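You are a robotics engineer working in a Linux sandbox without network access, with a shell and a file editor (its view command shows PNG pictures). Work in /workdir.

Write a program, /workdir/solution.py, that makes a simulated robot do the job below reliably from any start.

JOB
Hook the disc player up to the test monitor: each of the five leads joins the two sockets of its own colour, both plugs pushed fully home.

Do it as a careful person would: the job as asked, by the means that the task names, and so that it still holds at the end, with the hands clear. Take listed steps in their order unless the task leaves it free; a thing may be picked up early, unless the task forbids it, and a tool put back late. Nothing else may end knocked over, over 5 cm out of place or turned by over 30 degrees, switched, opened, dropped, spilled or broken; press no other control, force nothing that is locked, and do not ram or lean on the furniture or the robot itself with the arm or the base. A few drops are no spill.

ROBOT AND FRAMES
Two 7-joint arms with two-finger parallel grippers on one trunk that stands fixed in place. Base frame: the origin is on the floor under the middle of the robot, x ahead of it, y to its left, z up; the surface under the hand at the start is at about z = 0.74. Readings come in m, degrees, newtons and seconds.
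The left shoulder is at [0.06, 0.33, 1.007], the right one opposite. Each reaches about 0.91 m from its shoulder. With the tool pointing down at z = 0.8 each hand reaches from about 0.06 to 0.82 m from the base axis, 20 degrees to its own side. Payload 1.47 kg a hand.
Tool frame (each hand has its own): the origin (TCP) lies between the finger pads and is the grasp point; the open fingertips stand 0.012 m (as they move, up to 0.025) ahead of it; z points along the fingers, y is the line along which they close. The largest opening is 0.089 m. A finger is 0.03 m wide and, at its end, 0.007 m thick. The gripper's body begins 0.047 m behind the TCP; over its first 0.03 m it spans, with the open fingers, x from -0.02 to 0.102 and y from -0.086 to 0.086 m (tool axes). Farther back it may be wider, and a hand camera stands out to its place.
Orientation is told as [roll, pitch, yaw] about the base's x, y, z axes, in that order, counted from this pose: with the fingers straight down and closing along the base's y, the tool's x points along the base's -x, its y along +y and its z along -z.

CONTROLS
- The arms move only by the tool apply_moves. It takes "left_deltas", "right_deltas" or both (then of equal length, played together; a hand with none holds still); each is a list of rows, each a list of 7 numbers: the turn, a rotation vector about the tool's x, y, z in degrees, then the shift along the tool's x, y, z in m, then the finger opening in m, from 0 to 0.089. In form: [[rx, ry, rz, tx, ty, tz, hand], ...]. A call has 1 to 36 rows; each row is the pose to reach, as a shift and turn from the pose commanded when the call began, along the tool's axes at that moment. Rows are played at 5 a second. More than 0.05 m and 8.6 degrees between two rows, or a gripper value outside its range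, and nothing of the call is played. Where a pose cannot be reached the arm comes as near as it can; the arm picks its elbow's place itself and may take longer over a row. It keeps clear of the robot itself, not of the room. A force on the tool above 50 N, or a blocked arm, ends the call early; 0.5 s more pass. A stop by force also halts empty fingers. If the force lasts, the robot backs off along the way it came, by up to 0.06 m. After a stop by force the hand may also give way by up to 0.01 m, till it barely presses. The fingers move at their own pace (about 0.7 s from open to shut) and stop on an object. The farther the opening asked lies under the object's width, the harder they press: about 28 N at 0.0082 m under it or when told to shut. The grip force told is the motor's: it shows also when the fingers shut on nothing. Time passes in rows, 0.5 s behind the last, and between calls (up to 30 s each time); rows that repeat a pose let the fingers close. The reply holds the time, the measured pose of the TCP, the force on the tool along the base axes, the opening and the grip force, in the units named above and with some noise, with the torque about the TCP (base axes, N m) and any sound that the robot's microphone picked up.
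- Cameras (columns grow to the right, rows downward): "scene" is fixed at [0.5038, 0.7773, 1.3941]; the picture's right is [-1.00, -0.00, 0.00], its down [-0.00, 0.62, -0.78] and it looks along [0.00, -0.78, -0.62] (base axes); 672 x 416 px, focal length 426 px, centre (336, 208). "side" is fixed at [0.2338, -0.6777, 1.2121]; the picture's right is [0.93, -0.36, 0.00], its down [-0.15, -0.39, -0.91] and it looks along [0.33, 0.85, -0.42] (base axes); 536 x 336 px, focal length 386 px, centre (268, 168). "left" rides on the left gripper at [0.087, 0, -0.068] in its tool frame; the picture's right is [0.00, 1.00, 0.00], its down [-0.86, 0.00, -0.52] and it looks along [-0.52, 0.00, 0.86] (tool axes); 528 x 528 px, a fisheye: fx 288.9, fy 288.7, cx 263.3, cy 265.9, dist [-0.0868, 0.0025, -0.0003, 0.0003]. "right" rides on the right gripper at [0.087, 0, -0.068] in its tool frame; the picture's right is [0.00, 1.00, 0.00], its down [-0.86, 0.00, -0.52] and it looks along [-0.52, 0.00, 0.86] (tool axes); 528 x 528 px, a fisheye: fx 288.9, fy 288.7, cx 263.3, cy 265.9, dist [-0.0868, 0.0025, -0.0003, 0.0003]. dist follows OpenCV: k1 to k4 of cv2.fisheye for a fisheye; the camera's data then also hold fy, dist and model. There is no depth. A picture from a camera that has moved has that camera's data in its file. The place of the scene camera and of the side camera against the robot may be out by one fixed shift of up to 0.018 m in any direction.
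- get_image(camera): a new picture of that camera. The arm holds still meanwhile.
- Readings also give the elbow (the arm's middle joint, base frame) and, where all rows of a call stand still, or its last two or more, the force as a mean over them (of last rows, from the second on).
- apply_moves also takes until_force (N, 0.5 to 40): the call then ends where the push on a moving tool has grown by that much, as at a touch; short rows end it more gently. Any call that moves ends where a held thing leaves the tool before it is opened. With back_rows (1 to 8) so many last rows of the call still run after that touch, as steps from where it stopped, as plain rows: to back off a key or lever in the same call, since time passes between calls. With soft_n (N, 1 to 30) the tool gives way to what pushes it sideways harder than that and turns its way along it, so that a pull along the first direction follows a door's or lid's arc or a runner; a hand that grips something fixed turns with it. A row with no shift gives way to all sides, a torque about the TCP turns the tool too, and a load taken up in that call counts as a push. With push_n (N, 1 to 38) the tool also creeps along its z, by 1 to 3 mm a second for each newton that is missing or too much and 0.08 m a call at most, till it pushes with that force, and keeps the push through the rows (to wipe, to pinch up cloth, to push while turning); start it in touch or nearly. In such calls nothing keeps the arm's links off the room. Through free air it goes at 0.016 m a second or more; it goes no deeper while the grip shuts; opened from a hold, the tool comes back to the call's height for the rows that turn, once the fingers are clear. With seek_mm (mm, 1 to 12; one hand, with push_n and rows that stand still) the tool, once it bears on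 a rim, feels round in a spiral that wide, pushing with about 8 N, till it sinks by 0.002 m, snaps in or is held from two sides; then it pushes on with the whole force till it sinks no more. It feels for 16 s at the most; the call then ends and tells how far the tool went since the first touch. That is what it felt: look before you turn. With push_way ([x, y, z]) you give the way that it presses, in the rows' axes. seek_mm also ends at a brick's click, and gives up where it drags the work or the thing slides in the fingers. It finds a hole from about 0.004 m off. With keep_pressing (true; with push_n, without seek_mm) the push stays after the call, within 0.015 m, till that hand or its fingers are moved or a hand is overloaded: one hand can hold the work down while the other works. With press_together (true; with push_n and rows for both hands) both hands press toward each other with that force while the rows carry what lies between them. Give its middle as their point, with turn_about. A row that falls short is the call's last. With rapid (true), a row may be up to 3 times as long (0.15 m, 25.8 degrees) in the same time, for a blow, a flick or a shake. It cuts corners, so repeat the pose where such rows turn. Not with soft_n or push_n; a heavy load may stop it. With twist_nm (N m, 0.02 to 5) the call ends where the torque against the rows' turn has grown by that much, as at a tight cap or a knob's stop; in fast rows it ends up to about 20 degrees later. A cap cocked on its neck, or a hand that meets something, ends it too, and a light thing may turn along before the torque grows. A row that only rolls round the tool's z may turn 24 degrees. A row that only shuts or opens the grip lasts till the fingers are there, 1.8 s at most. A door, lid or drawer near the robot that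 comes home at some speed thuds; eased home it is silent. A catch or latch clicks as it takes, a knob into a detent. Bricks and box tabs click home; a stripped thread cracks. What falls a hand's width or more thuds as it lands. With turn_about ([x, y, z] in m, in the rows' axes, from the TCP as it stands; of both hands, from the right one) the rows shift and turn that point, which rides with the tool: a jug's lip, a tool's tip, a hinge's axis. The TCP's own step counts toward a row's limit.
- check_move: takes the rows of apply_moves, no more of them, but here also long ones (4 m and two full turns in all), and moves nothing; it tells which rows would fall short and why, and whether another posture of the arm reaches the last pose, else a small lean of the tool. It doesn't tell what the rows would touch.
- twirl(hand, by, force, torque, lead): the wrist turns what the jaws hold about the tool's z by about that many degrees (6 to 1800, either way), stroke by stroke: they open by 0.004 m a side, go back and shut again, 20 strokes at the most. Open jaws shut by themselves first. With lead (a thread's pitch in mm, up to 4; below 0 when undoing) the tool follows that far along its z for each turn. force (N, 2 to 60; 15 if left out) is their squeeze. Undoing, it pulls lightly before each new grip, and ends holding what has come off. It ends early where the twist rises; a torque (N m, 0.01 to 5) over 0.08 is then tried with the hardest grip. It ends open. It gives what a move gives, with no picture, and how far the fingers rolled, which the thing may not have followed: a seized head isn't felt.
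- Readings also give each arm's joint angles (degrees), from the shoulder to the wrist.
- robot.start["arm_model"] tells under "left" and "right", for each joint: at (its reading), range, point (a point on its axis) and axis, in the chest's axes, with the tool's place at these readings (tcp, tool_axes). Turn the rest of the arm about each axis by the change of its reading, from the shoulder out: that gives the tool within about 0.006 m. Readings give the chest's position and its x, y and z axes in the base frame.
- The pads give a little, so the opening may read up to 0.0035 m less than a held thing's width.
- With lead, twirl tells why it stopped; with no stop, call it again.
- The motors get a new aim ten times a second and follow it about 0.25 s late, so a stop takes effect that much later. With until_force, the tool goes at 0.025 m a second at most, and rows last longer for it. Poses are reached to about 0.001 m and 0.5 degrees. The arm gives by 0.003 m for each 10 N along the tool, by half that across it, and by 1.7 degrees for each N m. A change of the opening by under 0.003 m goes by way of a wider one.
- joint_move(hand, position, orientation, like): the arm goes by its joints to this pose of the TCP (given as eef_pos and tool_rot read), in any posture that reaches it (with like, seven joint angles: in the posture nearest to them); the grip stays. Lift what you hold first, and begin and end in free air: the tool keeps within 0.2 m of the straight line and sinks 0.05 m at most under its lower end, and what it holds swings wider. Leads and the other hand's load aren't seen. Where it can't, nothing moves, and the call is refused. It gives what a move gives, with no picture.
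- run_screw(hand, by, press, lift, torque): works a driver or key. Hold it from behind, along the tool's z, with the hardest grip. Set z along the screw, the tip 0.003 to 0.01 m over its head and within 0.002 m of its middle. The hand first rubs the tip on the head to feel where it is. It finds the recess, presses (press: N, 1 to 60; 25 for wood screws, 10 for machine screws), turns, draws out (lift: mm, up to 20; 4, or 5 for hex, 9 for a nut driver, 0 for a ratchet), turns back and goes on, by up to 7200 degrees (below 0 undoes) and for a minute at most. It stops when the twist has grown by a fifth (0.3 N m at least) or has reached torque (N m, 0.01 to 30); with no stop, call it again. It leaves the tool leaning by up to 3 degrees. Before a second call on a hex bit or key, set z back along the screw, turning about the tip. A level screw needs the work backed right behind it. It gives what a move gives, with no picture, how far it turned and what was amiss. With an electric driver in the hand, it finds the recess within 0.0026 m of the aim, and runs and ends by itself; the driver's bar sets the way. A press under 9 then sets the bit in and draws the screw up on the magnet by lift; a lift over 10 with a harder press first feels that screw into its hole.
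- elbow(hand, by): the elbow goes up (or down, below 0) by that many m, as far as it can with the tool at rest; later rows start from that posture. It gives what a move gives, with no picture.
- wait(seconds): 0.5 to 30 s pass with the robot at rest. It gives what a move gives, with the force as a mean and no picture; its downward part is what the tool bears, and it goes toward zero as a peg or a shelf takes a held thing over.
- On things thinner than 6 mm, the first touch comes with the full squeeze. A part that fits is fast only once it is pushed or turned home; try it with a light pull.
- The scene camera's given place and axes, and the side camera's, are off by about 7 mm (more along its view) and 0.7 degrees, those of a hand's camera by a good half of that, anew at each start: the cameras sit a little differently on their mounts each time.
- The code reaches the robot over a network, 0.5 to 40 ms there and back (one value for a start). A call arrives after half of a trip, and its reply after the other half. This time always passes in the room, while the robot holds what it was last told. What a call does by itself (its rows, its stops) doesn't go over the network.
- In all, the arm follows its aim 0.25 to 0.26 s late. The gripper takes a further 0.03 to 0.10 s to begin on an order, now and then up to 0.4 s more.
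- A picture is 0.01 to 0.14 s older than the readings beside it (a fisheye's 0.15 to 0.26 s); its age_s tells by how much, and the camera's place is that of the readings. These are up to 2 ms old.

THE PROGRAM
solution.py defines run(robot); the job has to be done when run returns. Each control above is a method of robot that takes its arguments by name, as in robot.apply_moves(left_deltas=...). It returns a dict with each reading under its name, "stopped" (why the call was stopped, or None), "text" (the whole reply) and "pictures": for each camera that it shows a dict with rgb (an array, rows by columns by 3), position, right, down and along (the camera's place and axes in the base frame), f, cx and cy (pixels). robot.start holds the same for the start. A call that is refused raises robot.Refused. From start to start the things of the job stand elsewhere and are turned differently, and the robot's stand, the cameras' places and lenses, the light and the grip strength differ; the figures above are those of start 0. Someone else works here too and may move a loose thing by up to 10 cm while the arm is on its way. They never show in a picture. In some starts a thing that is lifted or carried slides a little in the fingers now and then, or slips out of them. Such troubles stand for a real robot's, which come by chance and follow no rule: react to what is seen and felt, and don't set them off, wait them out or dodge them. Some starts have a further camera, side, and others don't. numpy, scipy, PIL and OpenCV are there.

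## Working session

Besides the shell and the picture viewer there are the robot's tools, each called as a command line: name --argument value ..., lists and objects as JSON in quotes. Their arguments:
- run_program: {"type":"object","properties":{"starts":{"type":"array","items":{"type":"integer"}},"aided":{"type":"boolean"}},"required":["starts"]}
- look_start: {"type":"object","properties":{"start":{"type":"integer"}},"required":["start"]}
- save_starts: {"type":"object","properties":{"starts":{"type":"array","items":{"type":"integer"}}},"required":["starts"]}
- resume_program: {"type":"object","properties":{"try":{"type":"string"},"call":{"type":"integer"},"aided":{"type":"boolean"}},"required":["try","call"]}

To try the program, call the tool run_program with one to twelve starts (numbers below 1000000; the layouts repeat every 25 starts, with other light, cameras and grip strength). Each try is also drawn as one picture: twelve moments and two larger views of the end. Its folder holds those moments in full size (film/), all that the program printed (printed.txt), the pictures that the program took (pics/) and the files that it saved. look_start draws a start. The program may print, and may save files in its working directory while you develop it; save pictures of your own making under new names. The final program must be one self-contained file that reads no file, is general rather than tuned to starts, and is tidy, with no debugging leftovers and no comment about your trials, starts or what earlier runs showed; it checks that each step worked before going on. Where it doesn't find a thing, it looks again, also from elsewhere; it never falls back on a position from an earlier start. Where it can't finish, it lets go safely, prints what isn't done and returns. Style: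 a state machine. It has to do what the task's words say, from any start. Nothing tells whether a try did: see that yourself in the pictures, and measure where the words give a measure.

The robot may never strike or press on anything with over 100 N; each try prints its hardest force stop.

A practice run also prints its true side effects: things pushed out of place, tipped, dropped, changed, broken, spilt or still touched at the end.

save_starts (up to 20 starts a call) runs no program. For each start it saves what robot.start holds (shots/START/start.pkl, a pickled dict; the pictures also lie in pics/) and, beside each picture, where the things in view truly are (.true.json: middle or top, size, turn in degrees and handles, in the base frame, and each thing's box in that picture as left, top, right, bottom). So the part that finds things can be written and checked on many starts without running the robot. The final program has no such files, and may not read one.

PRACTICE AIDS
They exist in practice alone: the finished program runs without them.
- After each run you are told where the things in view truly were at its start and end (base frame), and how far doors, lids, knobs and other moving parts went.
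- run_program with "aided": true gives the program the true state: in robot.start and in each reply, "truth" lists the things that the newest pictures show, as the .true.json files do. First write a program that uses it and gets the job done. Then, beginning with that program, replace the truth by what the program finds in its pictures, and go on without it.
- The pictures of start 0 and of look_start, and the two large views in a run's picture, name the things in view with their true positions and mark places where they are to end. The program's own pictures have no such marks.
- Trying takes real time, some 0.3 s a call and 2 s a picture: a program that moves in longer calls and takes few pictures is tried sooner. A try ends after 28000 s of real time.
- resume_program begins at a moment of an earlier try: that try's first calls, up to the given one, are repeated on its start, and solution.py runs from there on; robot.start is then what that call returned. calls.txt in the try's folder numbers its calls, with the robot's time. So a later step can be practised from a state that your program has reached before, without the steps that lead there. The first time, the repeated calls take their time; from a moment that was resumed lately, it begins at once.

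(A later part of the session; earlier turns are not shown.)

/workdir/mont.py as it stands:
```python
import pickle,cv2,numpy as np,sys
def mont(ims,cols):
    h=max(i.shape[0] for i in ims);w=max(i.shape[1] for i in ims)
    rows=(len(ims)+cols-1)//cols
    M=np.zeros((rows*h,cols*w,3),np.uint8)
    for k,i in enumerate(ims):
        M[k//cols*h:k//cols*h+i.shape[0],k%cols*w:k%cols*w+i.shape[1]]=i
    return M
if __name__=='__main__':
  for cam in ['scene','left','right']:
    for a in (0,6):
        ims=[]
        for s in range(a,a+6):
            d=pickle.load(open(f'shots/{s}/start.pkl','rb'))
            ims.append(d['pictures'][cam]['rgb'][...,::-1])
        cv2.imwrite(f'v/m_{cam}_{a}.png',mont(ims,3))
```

View /workdir/v/m_l0.png

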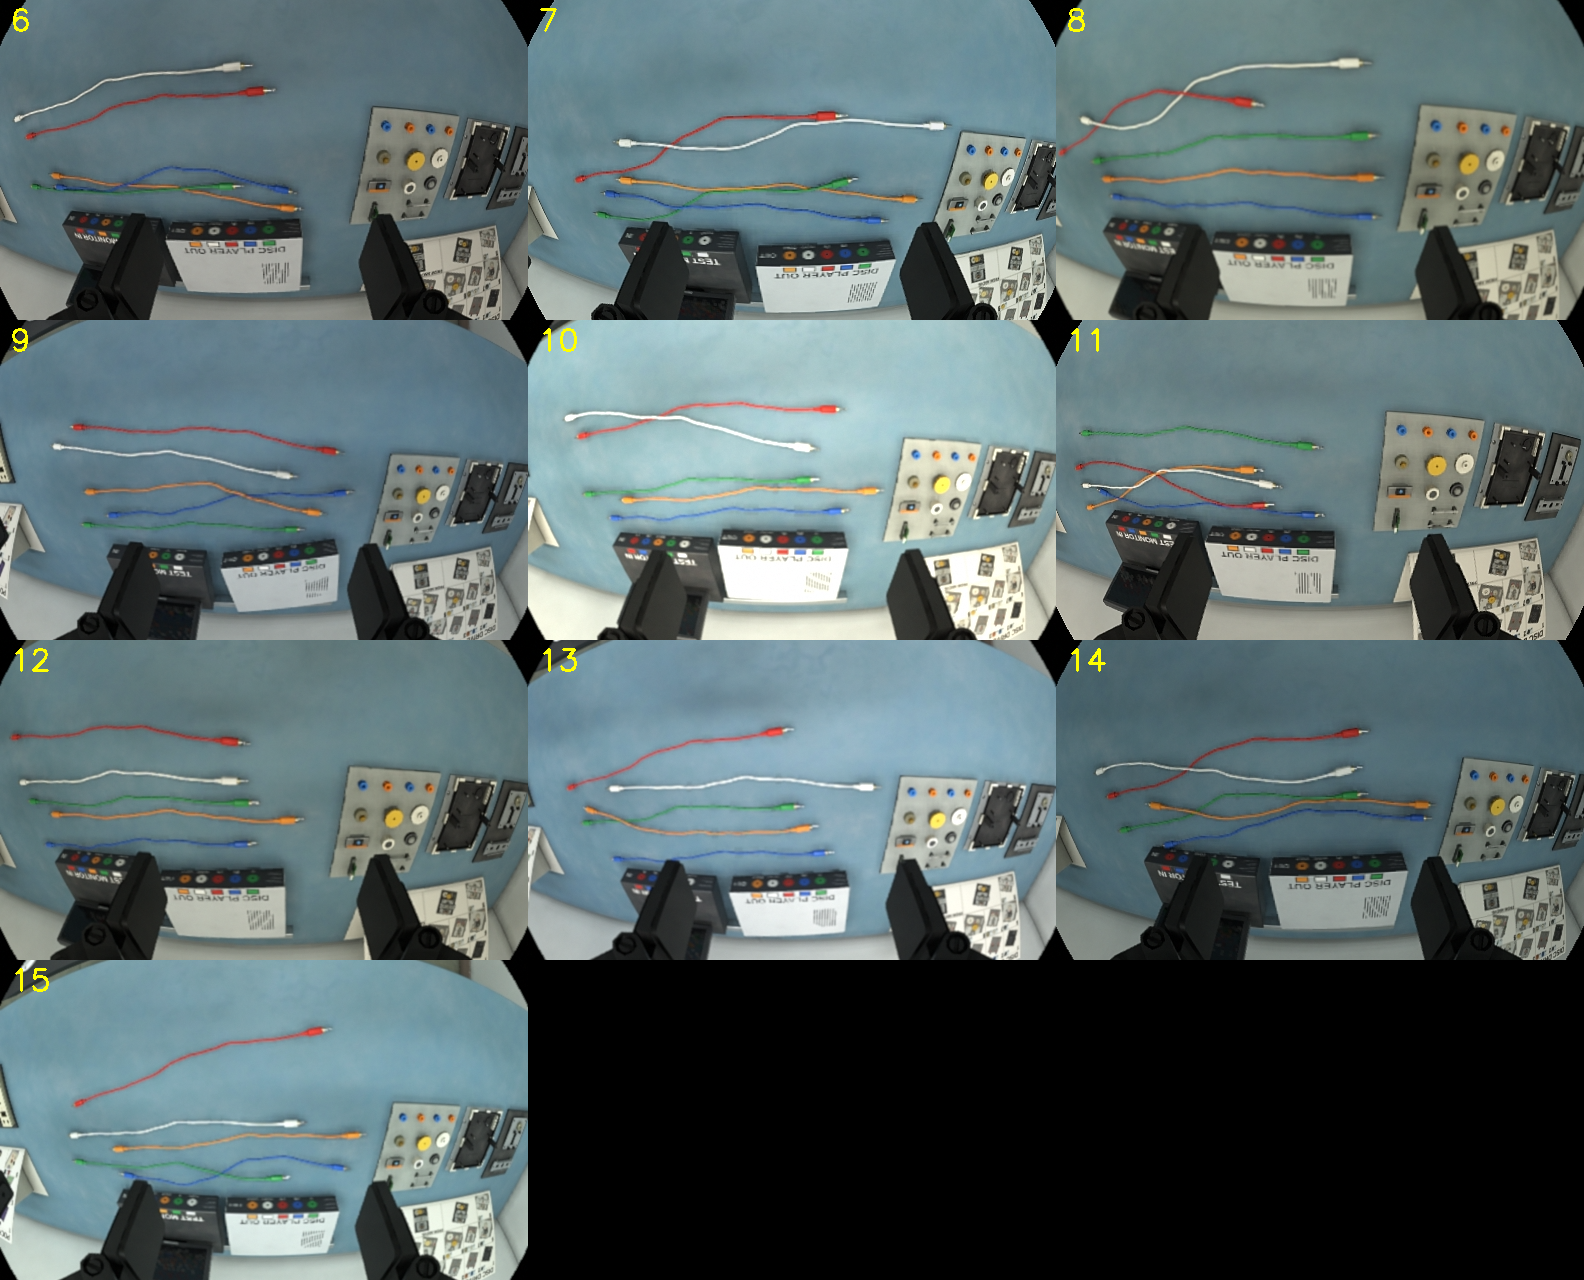

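View /workdir/v/m_l1.png

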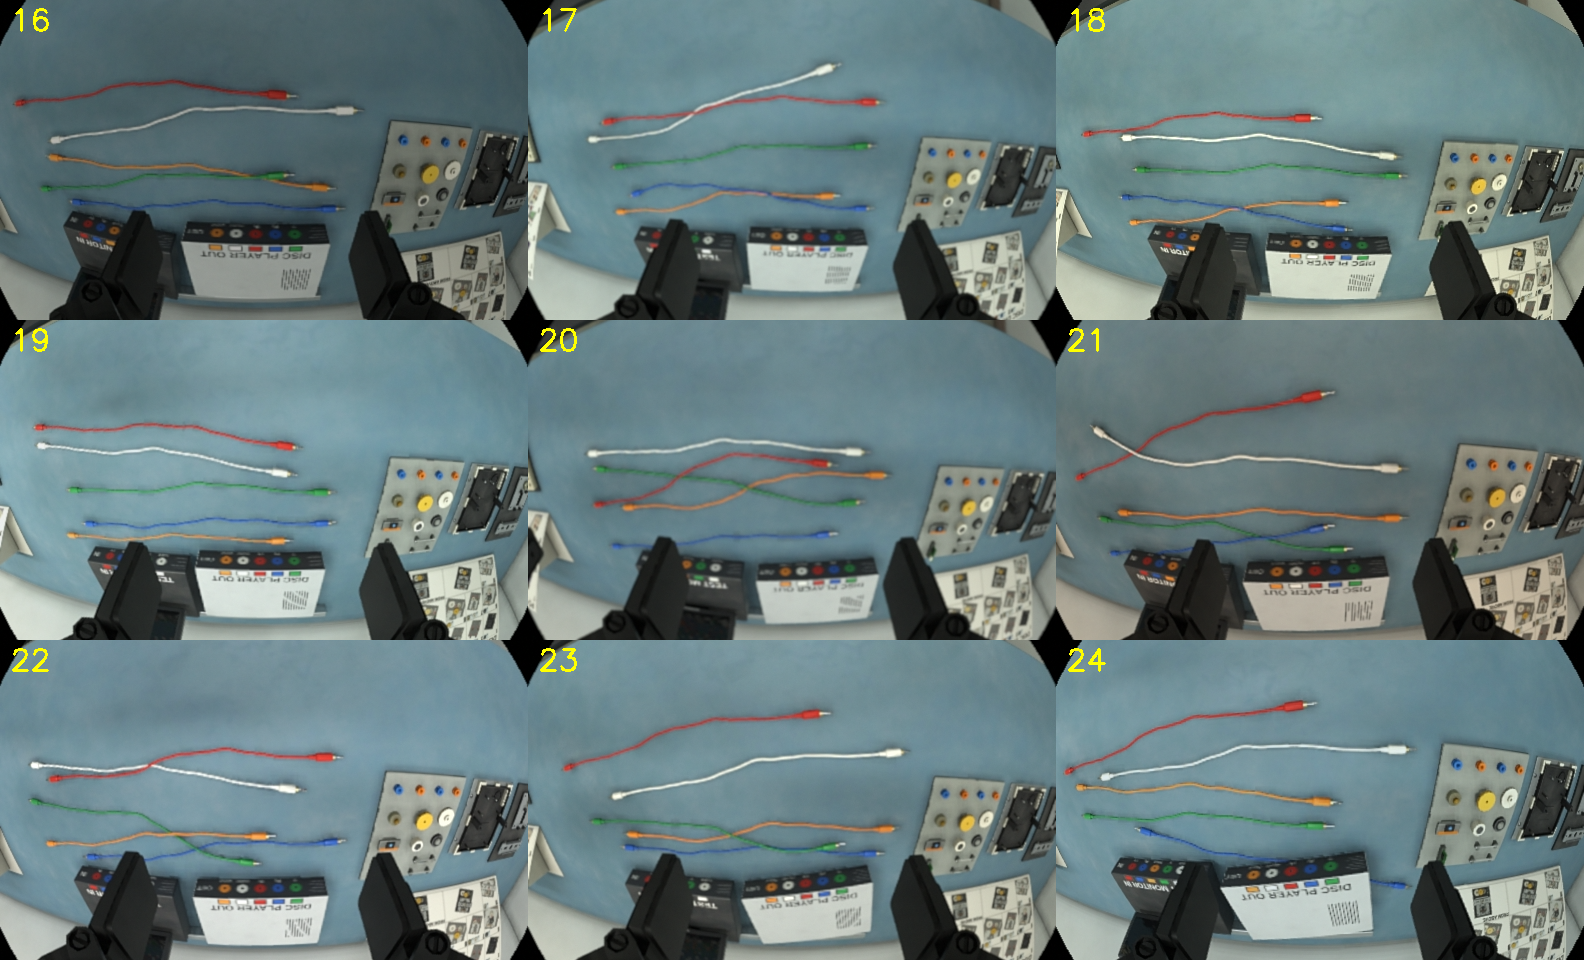

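```bash
cd /workdir; grep -ho '{"name": "test monitor"[^}]*}' shots/*/pics/*.true.json | head -5; cat > lib0.py <<'E'
import numpy as np, cv2, pickle, time
from scipy.spatial.transform import Rotation as Rot
R0=np.diag([-1.,1,-1])
def rpy(r,p,y): return Rot.from_euler('xyz',[r,p,y],degrees=True).as_matrix()@R0
class B:
    def __init__(s,robot):
        s.r=robot; s.last=robot.start; s.n=0; s.log=[]
        s.cmd={h:s.pose(h) for h in('left','right')}
        s.w={h:s.last[h+'_width'] for h in('left','right')}
    def pose(s,h): return np.array(s.last[h+'_eef_pos']),rpy(*s.last[h+'_tool_rot'])
    def rows(s,h,p,R,w,n):
        p0,Ra=s.cmd[h]; rv=Rot.from_matrix(Ra.T@R).as_rotvec(degrees=True); d=Ra.T@(np.array(p)-p0)
        return [[*map(float,rv*(k+1)/n),*map(float,d*(k+1)/n),float(min(w,0.089))] for k in range(n)]
    def go(s,step=0.03,hold=0,show=True,**kw):
        g={h:kw.pop(h) for h in('left','right') if h in kw}
        n=1
        for h,(p,R,w) in g.items():
            p0,Ra=s.cmd[h]
            n=max(n,int(np.ceil(np.linalg.norm(np.array(p)-p0)/step)),int(np.ceil(np.degrees(Rot.from_matrix(Ra.T@R).magnitude())/8)))
        a={}
        for h,(p,R,w) in g.items():
            r=s.rows(h,p,R,w,n); a[h+'_deltas']=r+[r[-1]]*hold
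        t=time.time()
        s.last=s.r.apply_moves(**a,**kw)
        for h,(p,R,w) in g.items():
            s.cmd[h]=(np.array(p,float),R) if not s.last['stopped'] else s.pose(h); s.w[h]=w
        if show:
            print('GO',{h:np.round(v[0],4).tolist() for h,v in g.items()},kw,'real %.1f'%(time.time()-t),'stopped',s.last['stopped'],list(s.last.get('pictures',{})))
            for h in g: print('  ',s.last['time'],h,*[s.last[h+k] for k in('_eef_pos','_tool_rot','_force','_moment','_width','_gripper_force','_joint angles')])
        return s.last
    def pic(s,c,tag=''):
        t=time.time()
        r=s.r.get_image(camera=c)
        r={k:v for k,v in r.items()}
        r['tag']=tag; r['tool']={h:s.pose(h) for h in('left','right')}
        pickle.dump(r,open(f'p{s.n:03d}_{c}.pkl','wb')); print('PIC',s.n,c,tag,'real %.1f'%(time.time()-t)); s.n+=1
        return r
E
cat lib0.py > solution.py; cat >> solution.py <<'E'
def run(robot):
    b=B(robot)
    print(dir(robot))
    r=b.go(left=([0.55,0.22,0.90],rpy(0,0,0),0.089),right=([0.55,-0.08,0.90],rpy(0,0,0),0.089))
    print(r['text']); print({k:v for k,v in r.items() if k not in('text','pictures')})
    r=b.pic('left'); print({k:v for k,v in r.items() if k not in('pictures',)})
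    b.pic('right')
    b.go(left=([0.62,0.22,0.82],rpy(0,0,0),0.089),right=([0.62,-0.06,0.82],rpy(0,0,0),0.089))
    b.pic('left');b.pic('right')
    b.go(left=([0.66,0.22,0.80],rpy(0,0,0),0.089),right=([0.66,-0.06,0.80],rpy(0,0,0),0.089))
    b.pic('left');b.pic('right')
    b.go(left=([0.66,0.22,0.80],rpy(0,0,0),0.013),right=([0.66,-0.06,0.80],rpy(0,0,0),0.025),hold=4)
    b.pic('left');b.pic('right');b.pic('scene');b.pic('side')
    b.go(left=([0.5,0.12,0.90],rpy(0,0,0),0.013),right=([0.5,-0.12,0.90],rpy(0,0,0),0.025))
    b.go(left=([0.5,0.12,0.90],rpy(0,0,0),0.013),right=([0.5,-0.10,0.85],rpy(0,0,90),0.089))
    b.pic('right')
    b.go(left=([0.5,0.12,0.90],rpy(0,0,90),0.013),right=([0.5,-0.10,0.85],rpy(0,0,90),0.089))
    b.pic('scene')
E
```

```text
{"name": "test monitor", "centre": [0.781, -0.034, 0.844], "size": [0.25, 0.17, 0.208], "yaw": -93.0, "tilt": 0, "foot_top_z": [0.74, 0.948], "box": [77, 311, 211, 442]}
{"name": "test monitor", "centre": [0.781, -0.034, 0.844], "size": [0.25, 0.17, 0.208], "yaw": -93.0, "tilt": 0, "foot_top_z": [0.74, 0.948], "box": [212, 313, 369, 453]}
{"name": "test monitor", "centre": [0.781, -0.034, 0.844], "size": [0.25, 0.17, 0.208], "yaw": -93.0, "tilt": 0, "foot_top_z": [0.74, 0.948], "box": [276, 121, 417, 249]}
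{"name": "test monitor", "centre": [0.781, -0.034, 0.844], "size": [0.25, 0.17, 0.208], "yaw": -93.0, "tilt": 0, "foot_top_z": [0.74, 0.948], "box": [313, 107, 442, 234]}
{"name": "test monitor", "centre": [0.768, 0.015, 0.844], "size": [0.25, 0.17, 0.208], "yaw": -87.0, "tilt": 0, "foot_top_z": [0.74, 0.948], "box": [87, 322, 231, 460]}
```

run_program --starts '[0]' --aided true

```text
start 0: the program ran to its end; ended at 17 s after 19 calls; force stops 0; side effects: none; picture: runs/003_start0/film.png
truly, at the start (base frame, m): red phono lead middle [0.446, 0.116, 0.744]; red plug middle [0.428, 0.367, 0.746], turned 9.0 degrees; red plug middle [0.505, -0.126, 0.747], turned 112.0 degrees; white phono lead middle [0.433, -0.009, 0.743]; white plug middle [0.412, 0.237, 0.746], turned 16.0 degrees; white plug middle [0.485, -0.251, 0.746], turned 44.0 degrees; green phono lead middle [0.487, 0.061, 0.743]; green plug middle [0.551, 0.303, 0.746], turned 1.0 degrees; green plug middle [0.433, -0.185, 0.747], turned 75.0 degrees; orange phono lead middle [0.521, 0.031, 0.744]; orange plug middle [0.486, 0.274, 0.746], turned 8.0 degrees; orange plug middle [0.581, -0.209, 0.746], turned -180.0 degrees; blue phono lead middle [0.645, 0.139, 0.743]; blue plug middle [0.632, 0.39, 0.746], turned 14.0 degrees; blue plug middle [0.662, -0.112, 0.746], turned 23.0 degrees; blue damper middle [0.503, 0.476, 0.753], turned -90.0 degrees
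truly, at the end (base frame, m): red phono lead middle [0.446, 0.116, 0.744]; red plug middle [0.428, 0.367, 0.746], turned 9.0 degrees; red plug middle [0.505, -0.126, 0.747], turned 112.0 degrees; white phono lead middle [0.433, -0.009, 0.743]; white plug middle [0.412, 0.237, 0.746], turned 16.0 degrees; white plug middle [0.485, -0.251, 0.746], turned 44.0 degrees; green phono lead middle [0.487, 0.061, 0.743]; green plug middle [0.551, 0.303, 0.746], turned 1.0 degrees; green plug middle [0.433, -0.185, 0.747], turned 75.0 degrees; orange phono lead middle [0.521, 0.031, 0.744]; orange plug middle [0.486, 0.274, 0.746], turned 8.0 degrees; orange plug middle [0.581, -0.209, 0.746], turned -180.0 degrees; blue phono lead middle [0.645, 0.139, 0.743]; blue plug middle [0.632, 0.39, 0.746], turned 14.0 degrees; blue plug middle [0.662, -0.112, 0.746], turned 23.0 degrees; test monitor middle [0.78, -0.049, 0.844], turned -92.0 degrees
} {} real 1.2 stopped None []
   4.2 left [0.6203, 0.2206, 0.8202] [0.0, 0.0, 0.0] [-0.4, 0.5, 0.6] [0.04, 0.0, -0.02] 0.089 0.1 [146.8, -43.6, -125.8, 100.5, -41.1, 58.2, -143.3]
   4.2 right [0.6202, -0.0586, 0.8186] [0.0, 0.0, 0.1] [0.2, 0.6, 0.4] [-0.02, 0.03, 0.01] 0.0887 0.0 [43.1, 40.8, -22.5, 86.9, 17.6, 55.8, -164.5]
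PIC 2 left  real 1.8
PIC 3 right  real 1.5
GO {'left': [0.66, 0.22, 0.8], 'right': [0.66, -0.06, 0.8]} {} real 1.0 stopped None []
   5.2 left [0.6598, 0.2201, 0.7993] [0.0, 0.1, 0.1] [-0.3, -1.1, -0.1] [-0.04, 0.01, -0.01] 0.089 0.0 [153.5, -50.6, -130.5, 89.5, -42.5, 60.3, -145.3]
   5.2 right [0.6596, -0.0587, 0.7984] [0.0, 0.1, 0.1] [-0.2, 0.8, 0.1] [-0.04, 0.0, 0.0] 0.0887 0.0 [38.2, 49.8, -20.6, 74.5, 18.3, 59.0, -165.3]
PIC 4 left  real 1.8
PIC 5 right  real 1.4
GO {'left': [0.66, 0.22, 0.8], 'right': [0.66, -0.06, 0.8]} {} real 2.4 stopped None []
   7.5 left [0.6598, 0.2202, 0.7993] [0.0, 0.0, 0.1] [0.6, 0.7, 0.0] [-0.03, 0.02, -0.03] 0.0123 0.1 [153.5, -50.5, -130.5, 89.6, -42.6, 60.2, -145.3]
   7.5 right [0.6601, -0.0596, 0.798] [0.0, 0.0, 0.0] [-0.1, 0.2, -0.8] [-0.01, 0.01, -0.02] 0.0249 0.0 [38.1, 49.8, -20.6, 74.5, 18.3, 58.9, -165.3]
PIC 6 left  real 1.7
PIC 7 right  real 1.4
PIC 8 scene  real 0.9
PIC 9 side  real 0.7
GO {'left': [0.5, 0.12, 0.9], 'right': [0.5, -0.12, 0.9]} {} real 2.1 stopped None []
   9.9 left [0.5001, 0.1192, 0.8999] [0.1, 0.0, 0.1] [-0.7, -0.4, 0.1] [0.02, 0.01, 0.0] 0.0123 0.1 [138.0, -23.8, -106.4, 117.9, -27.2, 58.1, -134.6]
   9.9 right [0.498, -0.1199, 0.9003] [0.0, -0.1, 0.0] [-0.1, -0.5, 0.4] [-0.02, -0.03, -0.02] 0.0249 0.0 [52.8, 8.3, -28.1, 119.6, 4.9, 53.1, -158.0]
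GO {'left': [0.5, 0.12, 0.9], 'right': [0.5, -0.1, 0.85]} {} real 2.5 stopped None []
   13.5 left [0.5005, 0.1195, 0.8998] [0.0, 0.0, 0.1] [0.2, -0.2, 0.2] [-0.05, 0.0, 0.01] 0.0123 0.0 [138.1, -23.9, -106.5, 117.8, -27.2, 58.2, -134.6]
   13.5 right [0.4993, -0.1045, 0.861] [0.0, 0.1, 69.6] [-1.2, -0.3, -0.1] [-0.01, 0.02, 0.01] 0.0887 0.1 [-40.0, 87.9, 103.5, 113.6, -82.5, 101.5, -175.0]
PIC 10 right  real 1.7
GO {'left': [0.5, 0.12, 0.9], 'right': [0.5, -0.1, 0.85]} {} real 2.1 stopped None []
   17.2 left [0.4996, 0.1201, 0.9001] [0.2, 0.0, 90.0] [0.9, -0.3, 0.2] [0.01, -0.03, -0.03] 0.0123 0.1 [149.6, -14.4, -121.0, 118.7, -15.1, 54.9, -53.5]
   17.2 right [0.5002, -0.1043, 0.8611] [0.0, 0.1, 69.7] [0.0, 0.5, 0.0] [0.01, -0.02, -0.01] 0.0887 0.0 [-39.9, 87.8, 103.4, 113.4, -82.5, 101.5, -175.2]
PIC 11 scene  real 1.2
```

```bash
cd /workdir; ls runs/003_start0 runs/003_start0/*/; head -c 3500 runs/003_start0/printed.txt; cat runs/003_start0/calls.txt | head
```

```text
runs/003_start0:
calls.txt
film
film.png
p000_left.pkl
p001_right.pkl
p002_left.pkl
p003_right.pkl
p004_left.pkl
p005_right.pkl
p006_left.pkl
p007_right.pkl
p008_scene.pkl
p009_side.pkl
p010_right.pkl
p011_scene.pkl
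pics
printed.txt
solution.py

runs/003_start0/film/:
00_0s.png
01_0s.png
02_5s.png
03_5s.png
04_8s.png
05_8s.png
06_14s.png
07_14s.png
08_17s.png
09_17s.png
10_17s.png
11_17s.png

runs/003_start0/pics/:
000_left.json
000_left.png
000_right.json
000_right.png
000_scene.json
000_scene.png
000_side.json
000_side.png
002_left.json
002_left.png
003_right.json
003_right.png
005_left.json
005_left.png
006_right.json
006_right.png
009_left.json
009_left.png
010_right.json
010_right.png
012_left.json
012_left.png
013_right.json
013_right.png
014_scene.json
014_scene.png
015_side.json
015_side.png
019_right.json
019_right.png
021_scene.json
021_scene.png
['Refused', '__class__', '__delattr__', '__dict__', '__dir__', '__doc__', '__eq__', '__firstlineno__', '__format__', '__ge__', '__getattr__', '__getattribute__', '__getstate__', '__gt__', '__hash__', '__init__', '__init_subclass__', '__le__', '__lt__', '__module__', '__ne__', '__new__', '__reduce__', '__reduce_ex__', '__repr__', '__setattr__', '__sizeof__', '__static_attributes__', '__str__', '__subclasshook__', '__weakref__', '_answer', '_n', 'start']
GO {'left': [0.55, 0.22, 0.9], 'right': [0.55, -0.08, 0.9]} {} real 2.2 stopped None []
   2.8 left [0.5506, 0.2199, 0.8997] [0.0, 0.0, 0.1] [0.3, -0.2, 0.2] [-0.05, -0.01, 0.0] 0.089 0.1 [129.5, -26.3, -109.8, 114.4, -28.9, 59.5, -146.6]
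   2.8 right [0.5509, -0.0804, 0.8999] [-0.1, 0.1, 0.0] [0.8, 0.4, 0.3] [0.02, -0.02, 0.0] 0.0887 0.1 [49.5, 20.8, -25.5, 103.5, 10.4, 58.1, -160.1]
time: 2.8
left_eef_pos: [0.5506, 0.2199, 0.8997]
left_tool_rot: [0.0, 0.0, 0.1]
left_force: [0.3, -0.2, 0.2]
left_moment: [-0.05, -0.01, 0.0]
left_width: 0.089
left_gripper_force: 0.1
left_joint angles: [129.5, -26.3, -109.8, 114.4, -28.9, 59.5, -146.6]
left_elbow: [0.192, 0.4105, 1.2643]
right_eef_pos: [0.5509, -0.0804, 0.8999]
right_tool_rot: [-0.1, 0.1, 0.0]
right_force: [0.8, 0.4, 0.3]
right_moment: [0.02, -0.02, 0.0]
right_width: 0.0887
right_gripper_force: 0.1
right_joint angles: [49.5, 20.8, -25.5, 103.5, 10.4, 58.1, -160.1]
right_elbow: [0.1735, -0.2342, 1.2664]
left joints allow a turn about the tool's z of: [50.0, -340.0]
right joints allow a turn about the tool's z of: [360.0, -20.0]
chest position: [0.0, -0.0001, 1.0069]
chest axes: [[1.0, 0.0, 0.0], [0.0, 1.0, -0.0001], [0.0, 0.0001, 1.0]]
{'stopped': None, 'time': 2.8, 'left_eef_pos': [0.5506, 0.2199, 0.8997], 'left_tool_rot': [0.0, 0.0, 0.1], 'left_force': [0.3, -0.2, 0.2], 'left_moment': [-0.05, -0.01, 0.0], 'left_width': 0.089, 'left_gripper_force': 0.1, 'left_joint angles': [129.5, -26.3, -109.8, 114.4, -28.9, 59.5, -146.6], 'left_elbow': [0.192, 0.4105, 1.2643], 'right_eef_pos': [0.5509, -0.0804, 0.8999], 'right_tool_rot': [-0.1, 0.1, 0.0], 'right_force': [0.8, 0.4, 0.3], 'right_moment': [0.02, -0.02, 0.0], 'right_width': 0.0887, 'right_gripper_force': 0.1, 'right_joint angles': [49.5, 20.8, -25.5, 103.5, 10.4, 58.1, -160.1], 'right_elbow': [0.1735, -0.2342, 1.2664], "left joints allow a turn about the tool's z of": [50.0, -340.0], "right joints allow a turn about the tool's z of": [360.0, -20.0], 'chest position': [0.0, -0.0001, 1.0069], 'chest axes': [[1.0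, 0.0, 0.0], [0.0, 1.0, -0.0001], [0.0, 0.0001, 1.0]], 'truth': [{'name': 'red phono lead', 'centre': [0.446, 0.116, 0.744], 'corners': [[0.431, 0.342, 0.746], [0.493, -0.103, 0.747], [0.493, -0.103, 0.747], [0.431, 0.342, 0.746]], 'top_z': 0.747}, {'name': 'red plug', 'centre': [0.428, 0.367, 0.746], 'size': [0.013, 0.013, 0.055], 'yaw': 9.0, 'tilt': 90, 'foot_top_z': [0.74, 0.753]}, {'name': 'red plug', 'centre': [0.505, -0.126, 0.747], 'size': [0.013, 0.013, 0.055], 'yaw': 112.0, 'tilt': 89, 'foot_top_z': [0.74, 0.753]}, {'name': 'white phono lead', 'centre': [0.433, -0.009, 0.743], 'corners': [[0.415, 0.211, 0.746], [0.482, -0.226, 0.746], [0.482, -0.226, 0.746], [0.415, 0.211, 0.746]], 'top_z': 0.746}, {'name': 'white plug', 'centre': [0.412, 0.237, 0.746], 'size': [0.013, 0.013, 0.055], 'yaw': 16.0, 'tilt': 90, 'foot_top_z': [0.74, 0.753]}, {'name': 'white plug', 'centre': [0.485, -0.251, 0.746], 'size': [0.013, 0.013, 0.055], 'yaw': 44.0, 'tilt': 90, 'foot_top_z': [0.74, 0.753]},1 2.8 s apply_moves
2 2.8 s get_image
3 2.9 s get_image
4 4.2 s apply_moves
5 4.2 s get_image
6 4.3 s get_image
7 5.2 s apply_moves
8 5.3 s get_image
9 5.3 s get_image
10 7.5 s apply_moves
```

View /workdir/runs/003_start0/film.png

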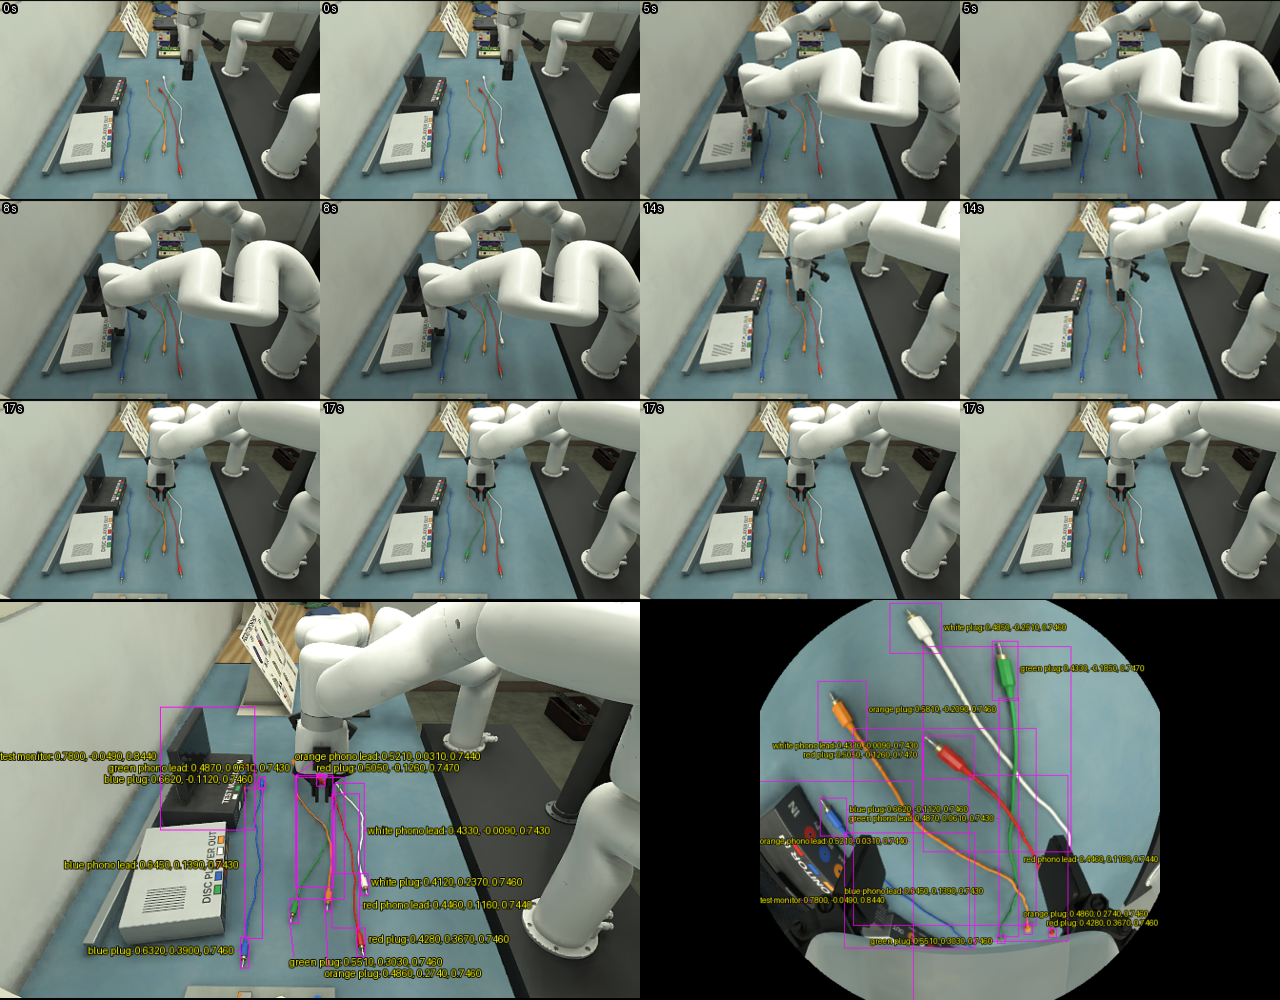

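```bash
cd /workdir; python3 - <<'E'
import cv2
from mont import mont
d='runs/003_start0/pics/'
ims=[cv2.imread(d+n+'.png') for n in ['002_left','005_left','012_left','003_right','006_right','013_right']]
cv2.imwrite('v/a.png',mont(ims,3))
ims=[cv2.resize(cv2.imread(d+n+'.png')[200:460,100:430],None,fx=3,fy=3,interpolation=cv2.INTER_CUBIC) for n in ['009_left','010_right','012_left','013_right']]
cv2.imwrite('v/b.png',mont(ims,2))
E
cat runs/003_start0/pics/0{02,05,09,12}_left.json
```

```text
{"position": [0.4647, 0.2196, 0.9674], "right": [-0.0008, 1.0, 0.0005], "down": [0.8565, 0.0004, 0.5162], "along": [0.5162, 0.0009, -0.8565], "f": 288.9, "cx": 263.3, "cy": 265.9, "fy": 288.7, "dist": [-0.0868, 0.0025, -0.0003, 0.0003], "model": "fisheye", "age_s": 0.223}{"position": [0.5343, 0.2202, 0.8881], "right": [0.0002, 1.0, 0.0007], "down": [0.8571, -0.0005, 0.5152], "along": [0.5152, 0.0005, -0.8571], "f": 288.9, "cx": 263.3, "cy": 265.9, "fy": 288.7, "dist": [-0.0868, 0.0025, -0.0003, 0.0003], "model": "fisheye", "age_s": 0.227}{"position": [0.5742, 0.2196, 0.8675], "right": [-0.0002, 1.0, 0.0002], "down": [0.8574, 0.0001, 0.5146], "along": [0.5146, 0.0004, -0.8574], "f": 288.9, "cx": 263.3, "cy": 265.9, "fy": 288.7, "dist": [-0.0868, 0.0025, -0.0003, 0.0003], "model": "fisheye", "age_s": 0.221}{"position": [0.574, 0.2197, 0.8674], "right": [-0.0002, 1.0, 0.001], "down": [0.8567, -0.0004, 0.5157], "along": [0.5157, 0.0011, -0.8567], "f": 288.9, "cx": 263.3, "cy": 265.9, "fy": 288.7, "dist": [-0.0868, 0.0025, -0.0003, 0.0003], "model": "fisheye", "age_s": 0.246}
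```

View /workdir/v/a.png

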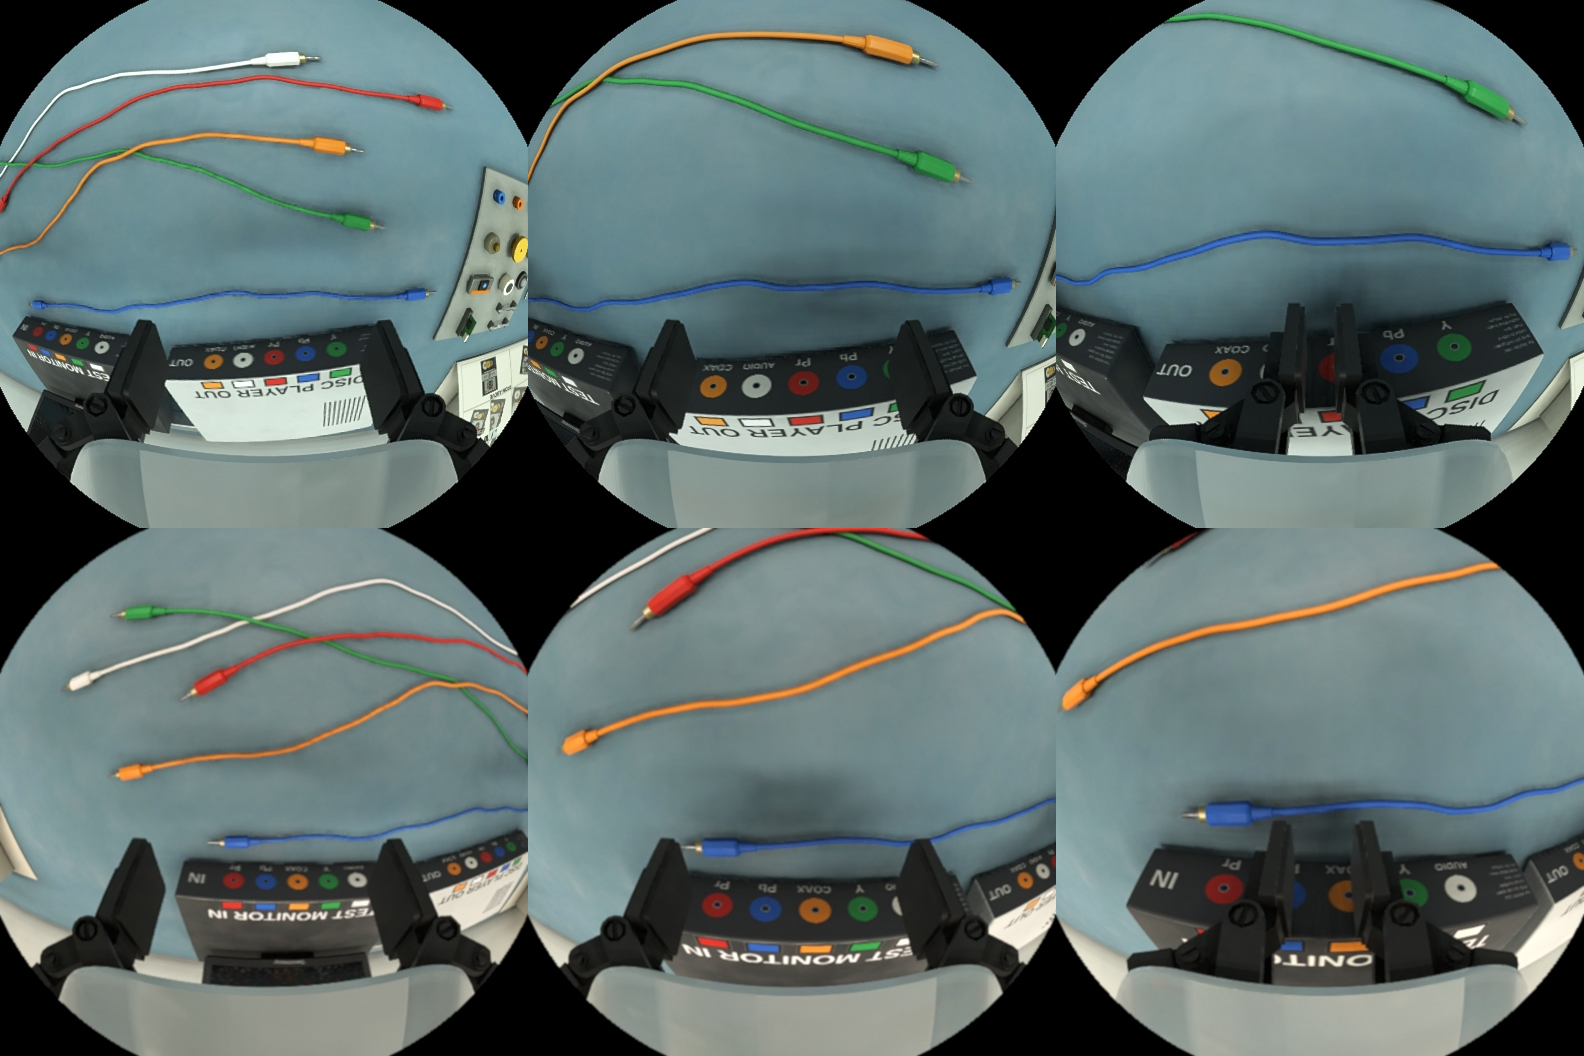

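View /workdir/v/b.png

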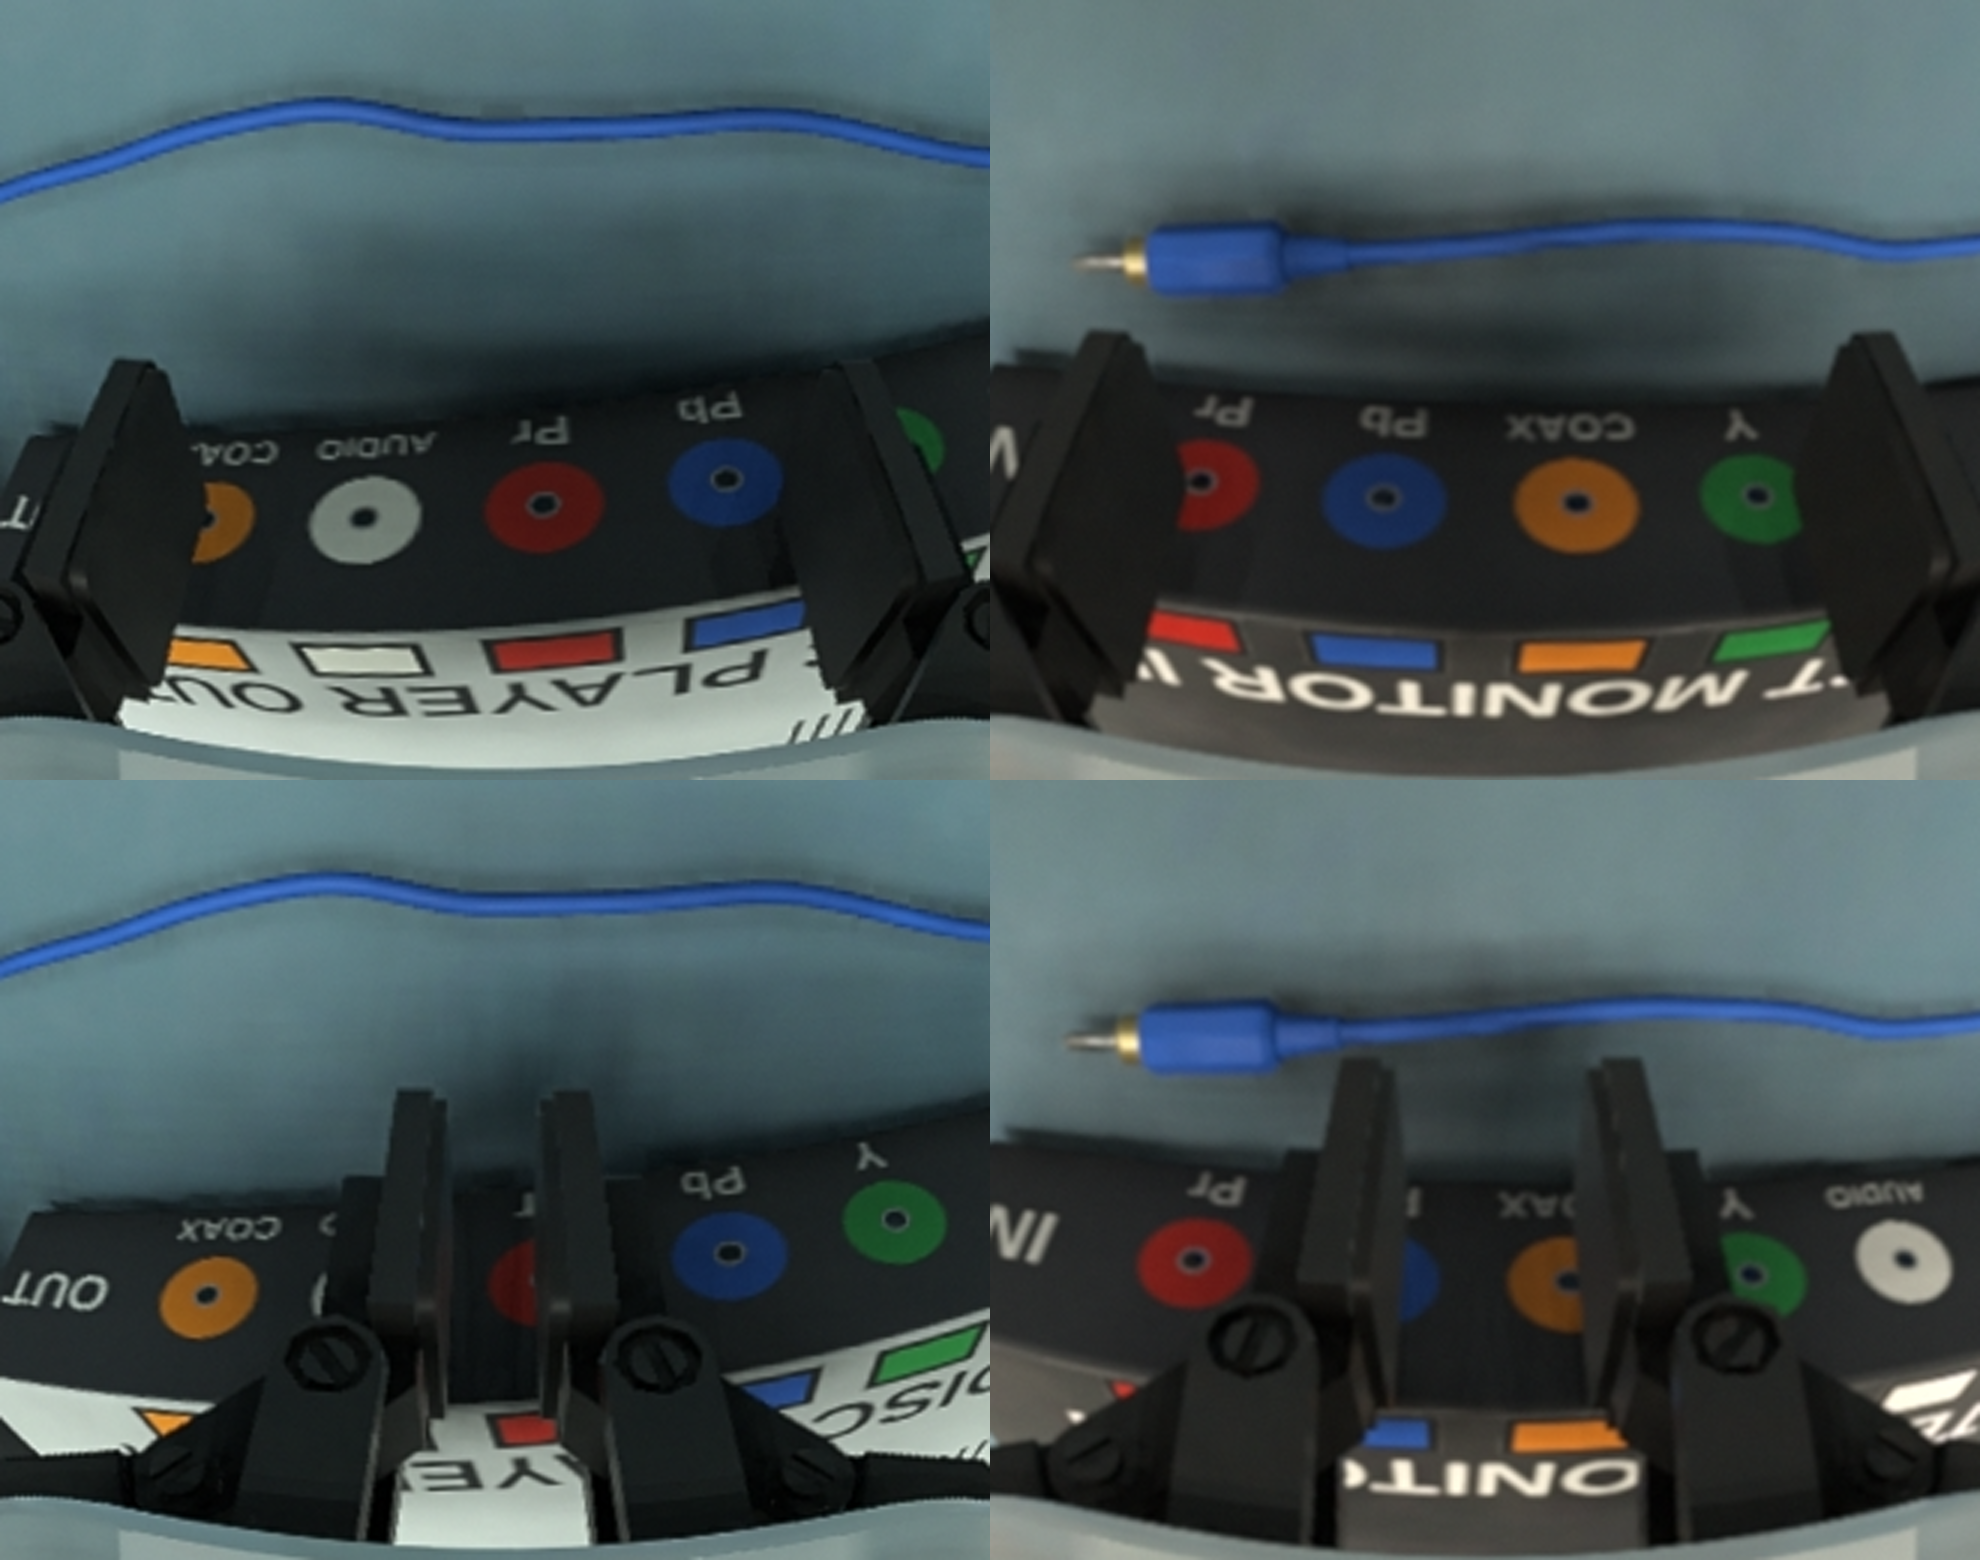

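```bash
cd /workdir; cat lib0.py > solution.py; cat >> solution.py <<'E'
def run(robot):
    b=B(robot)
    yl,yr=0.20,-0.08
    def both(x,dy,z,r,p,y,tag,w=0.089):
        b.go(left=([x,yl+dy,z],rpy(r,p,y),w),right=([x,yr-dy,z],rpy(-r,p,-y),w),hold=3,step=0.04)
        b.pic('left',tag);b.pic('right',tag)
    both(0.50,0.02,0.98,0,0,0,'over')
    both(0.58,0,0.87,0,0,0,'mid')
    both(0.61,0,0.81,0,0,0,'near')
    both(0.60,0.05,0.83,0,0,40,'yaw40')
    both(0.60,0.10,0.86,0,0,80,'yaw80')
    both(0.58,0.03,0.84,0,-25,0,'pitch-25')
    both(0.56,0.04,0.85,20,-15,10,'roll')
    both(0.48,0.12,0.90,0,0,90,'plugs')
    b.go(left=([0.32,0.25,0.85],rpy(0,0,0),0.089),right=([0.32,-0.25,0.85],rpy(0,0,0),0.089))
    for w in (0.089,0.04,0.025,0.012,0.0):
        b.go(left=([0.32,0.25,0.775],rpy(0,0,0),w),right=([0.32,-0.25,0.775],rpy(0,0,0),w),hold=3)
        for h,y in(('left',0.25),('right',-0.25)):
            b.go(**{h:([0.32,y,0.745],rpy(0,0,0),w)},step=0.002,until_force=3)
            b.go(**{h:([0.32,y,0.775],rpy(0,0,0),w)},show=False)
        b.pic('left','w%g'%w)
E
```

```text
(no output)
```

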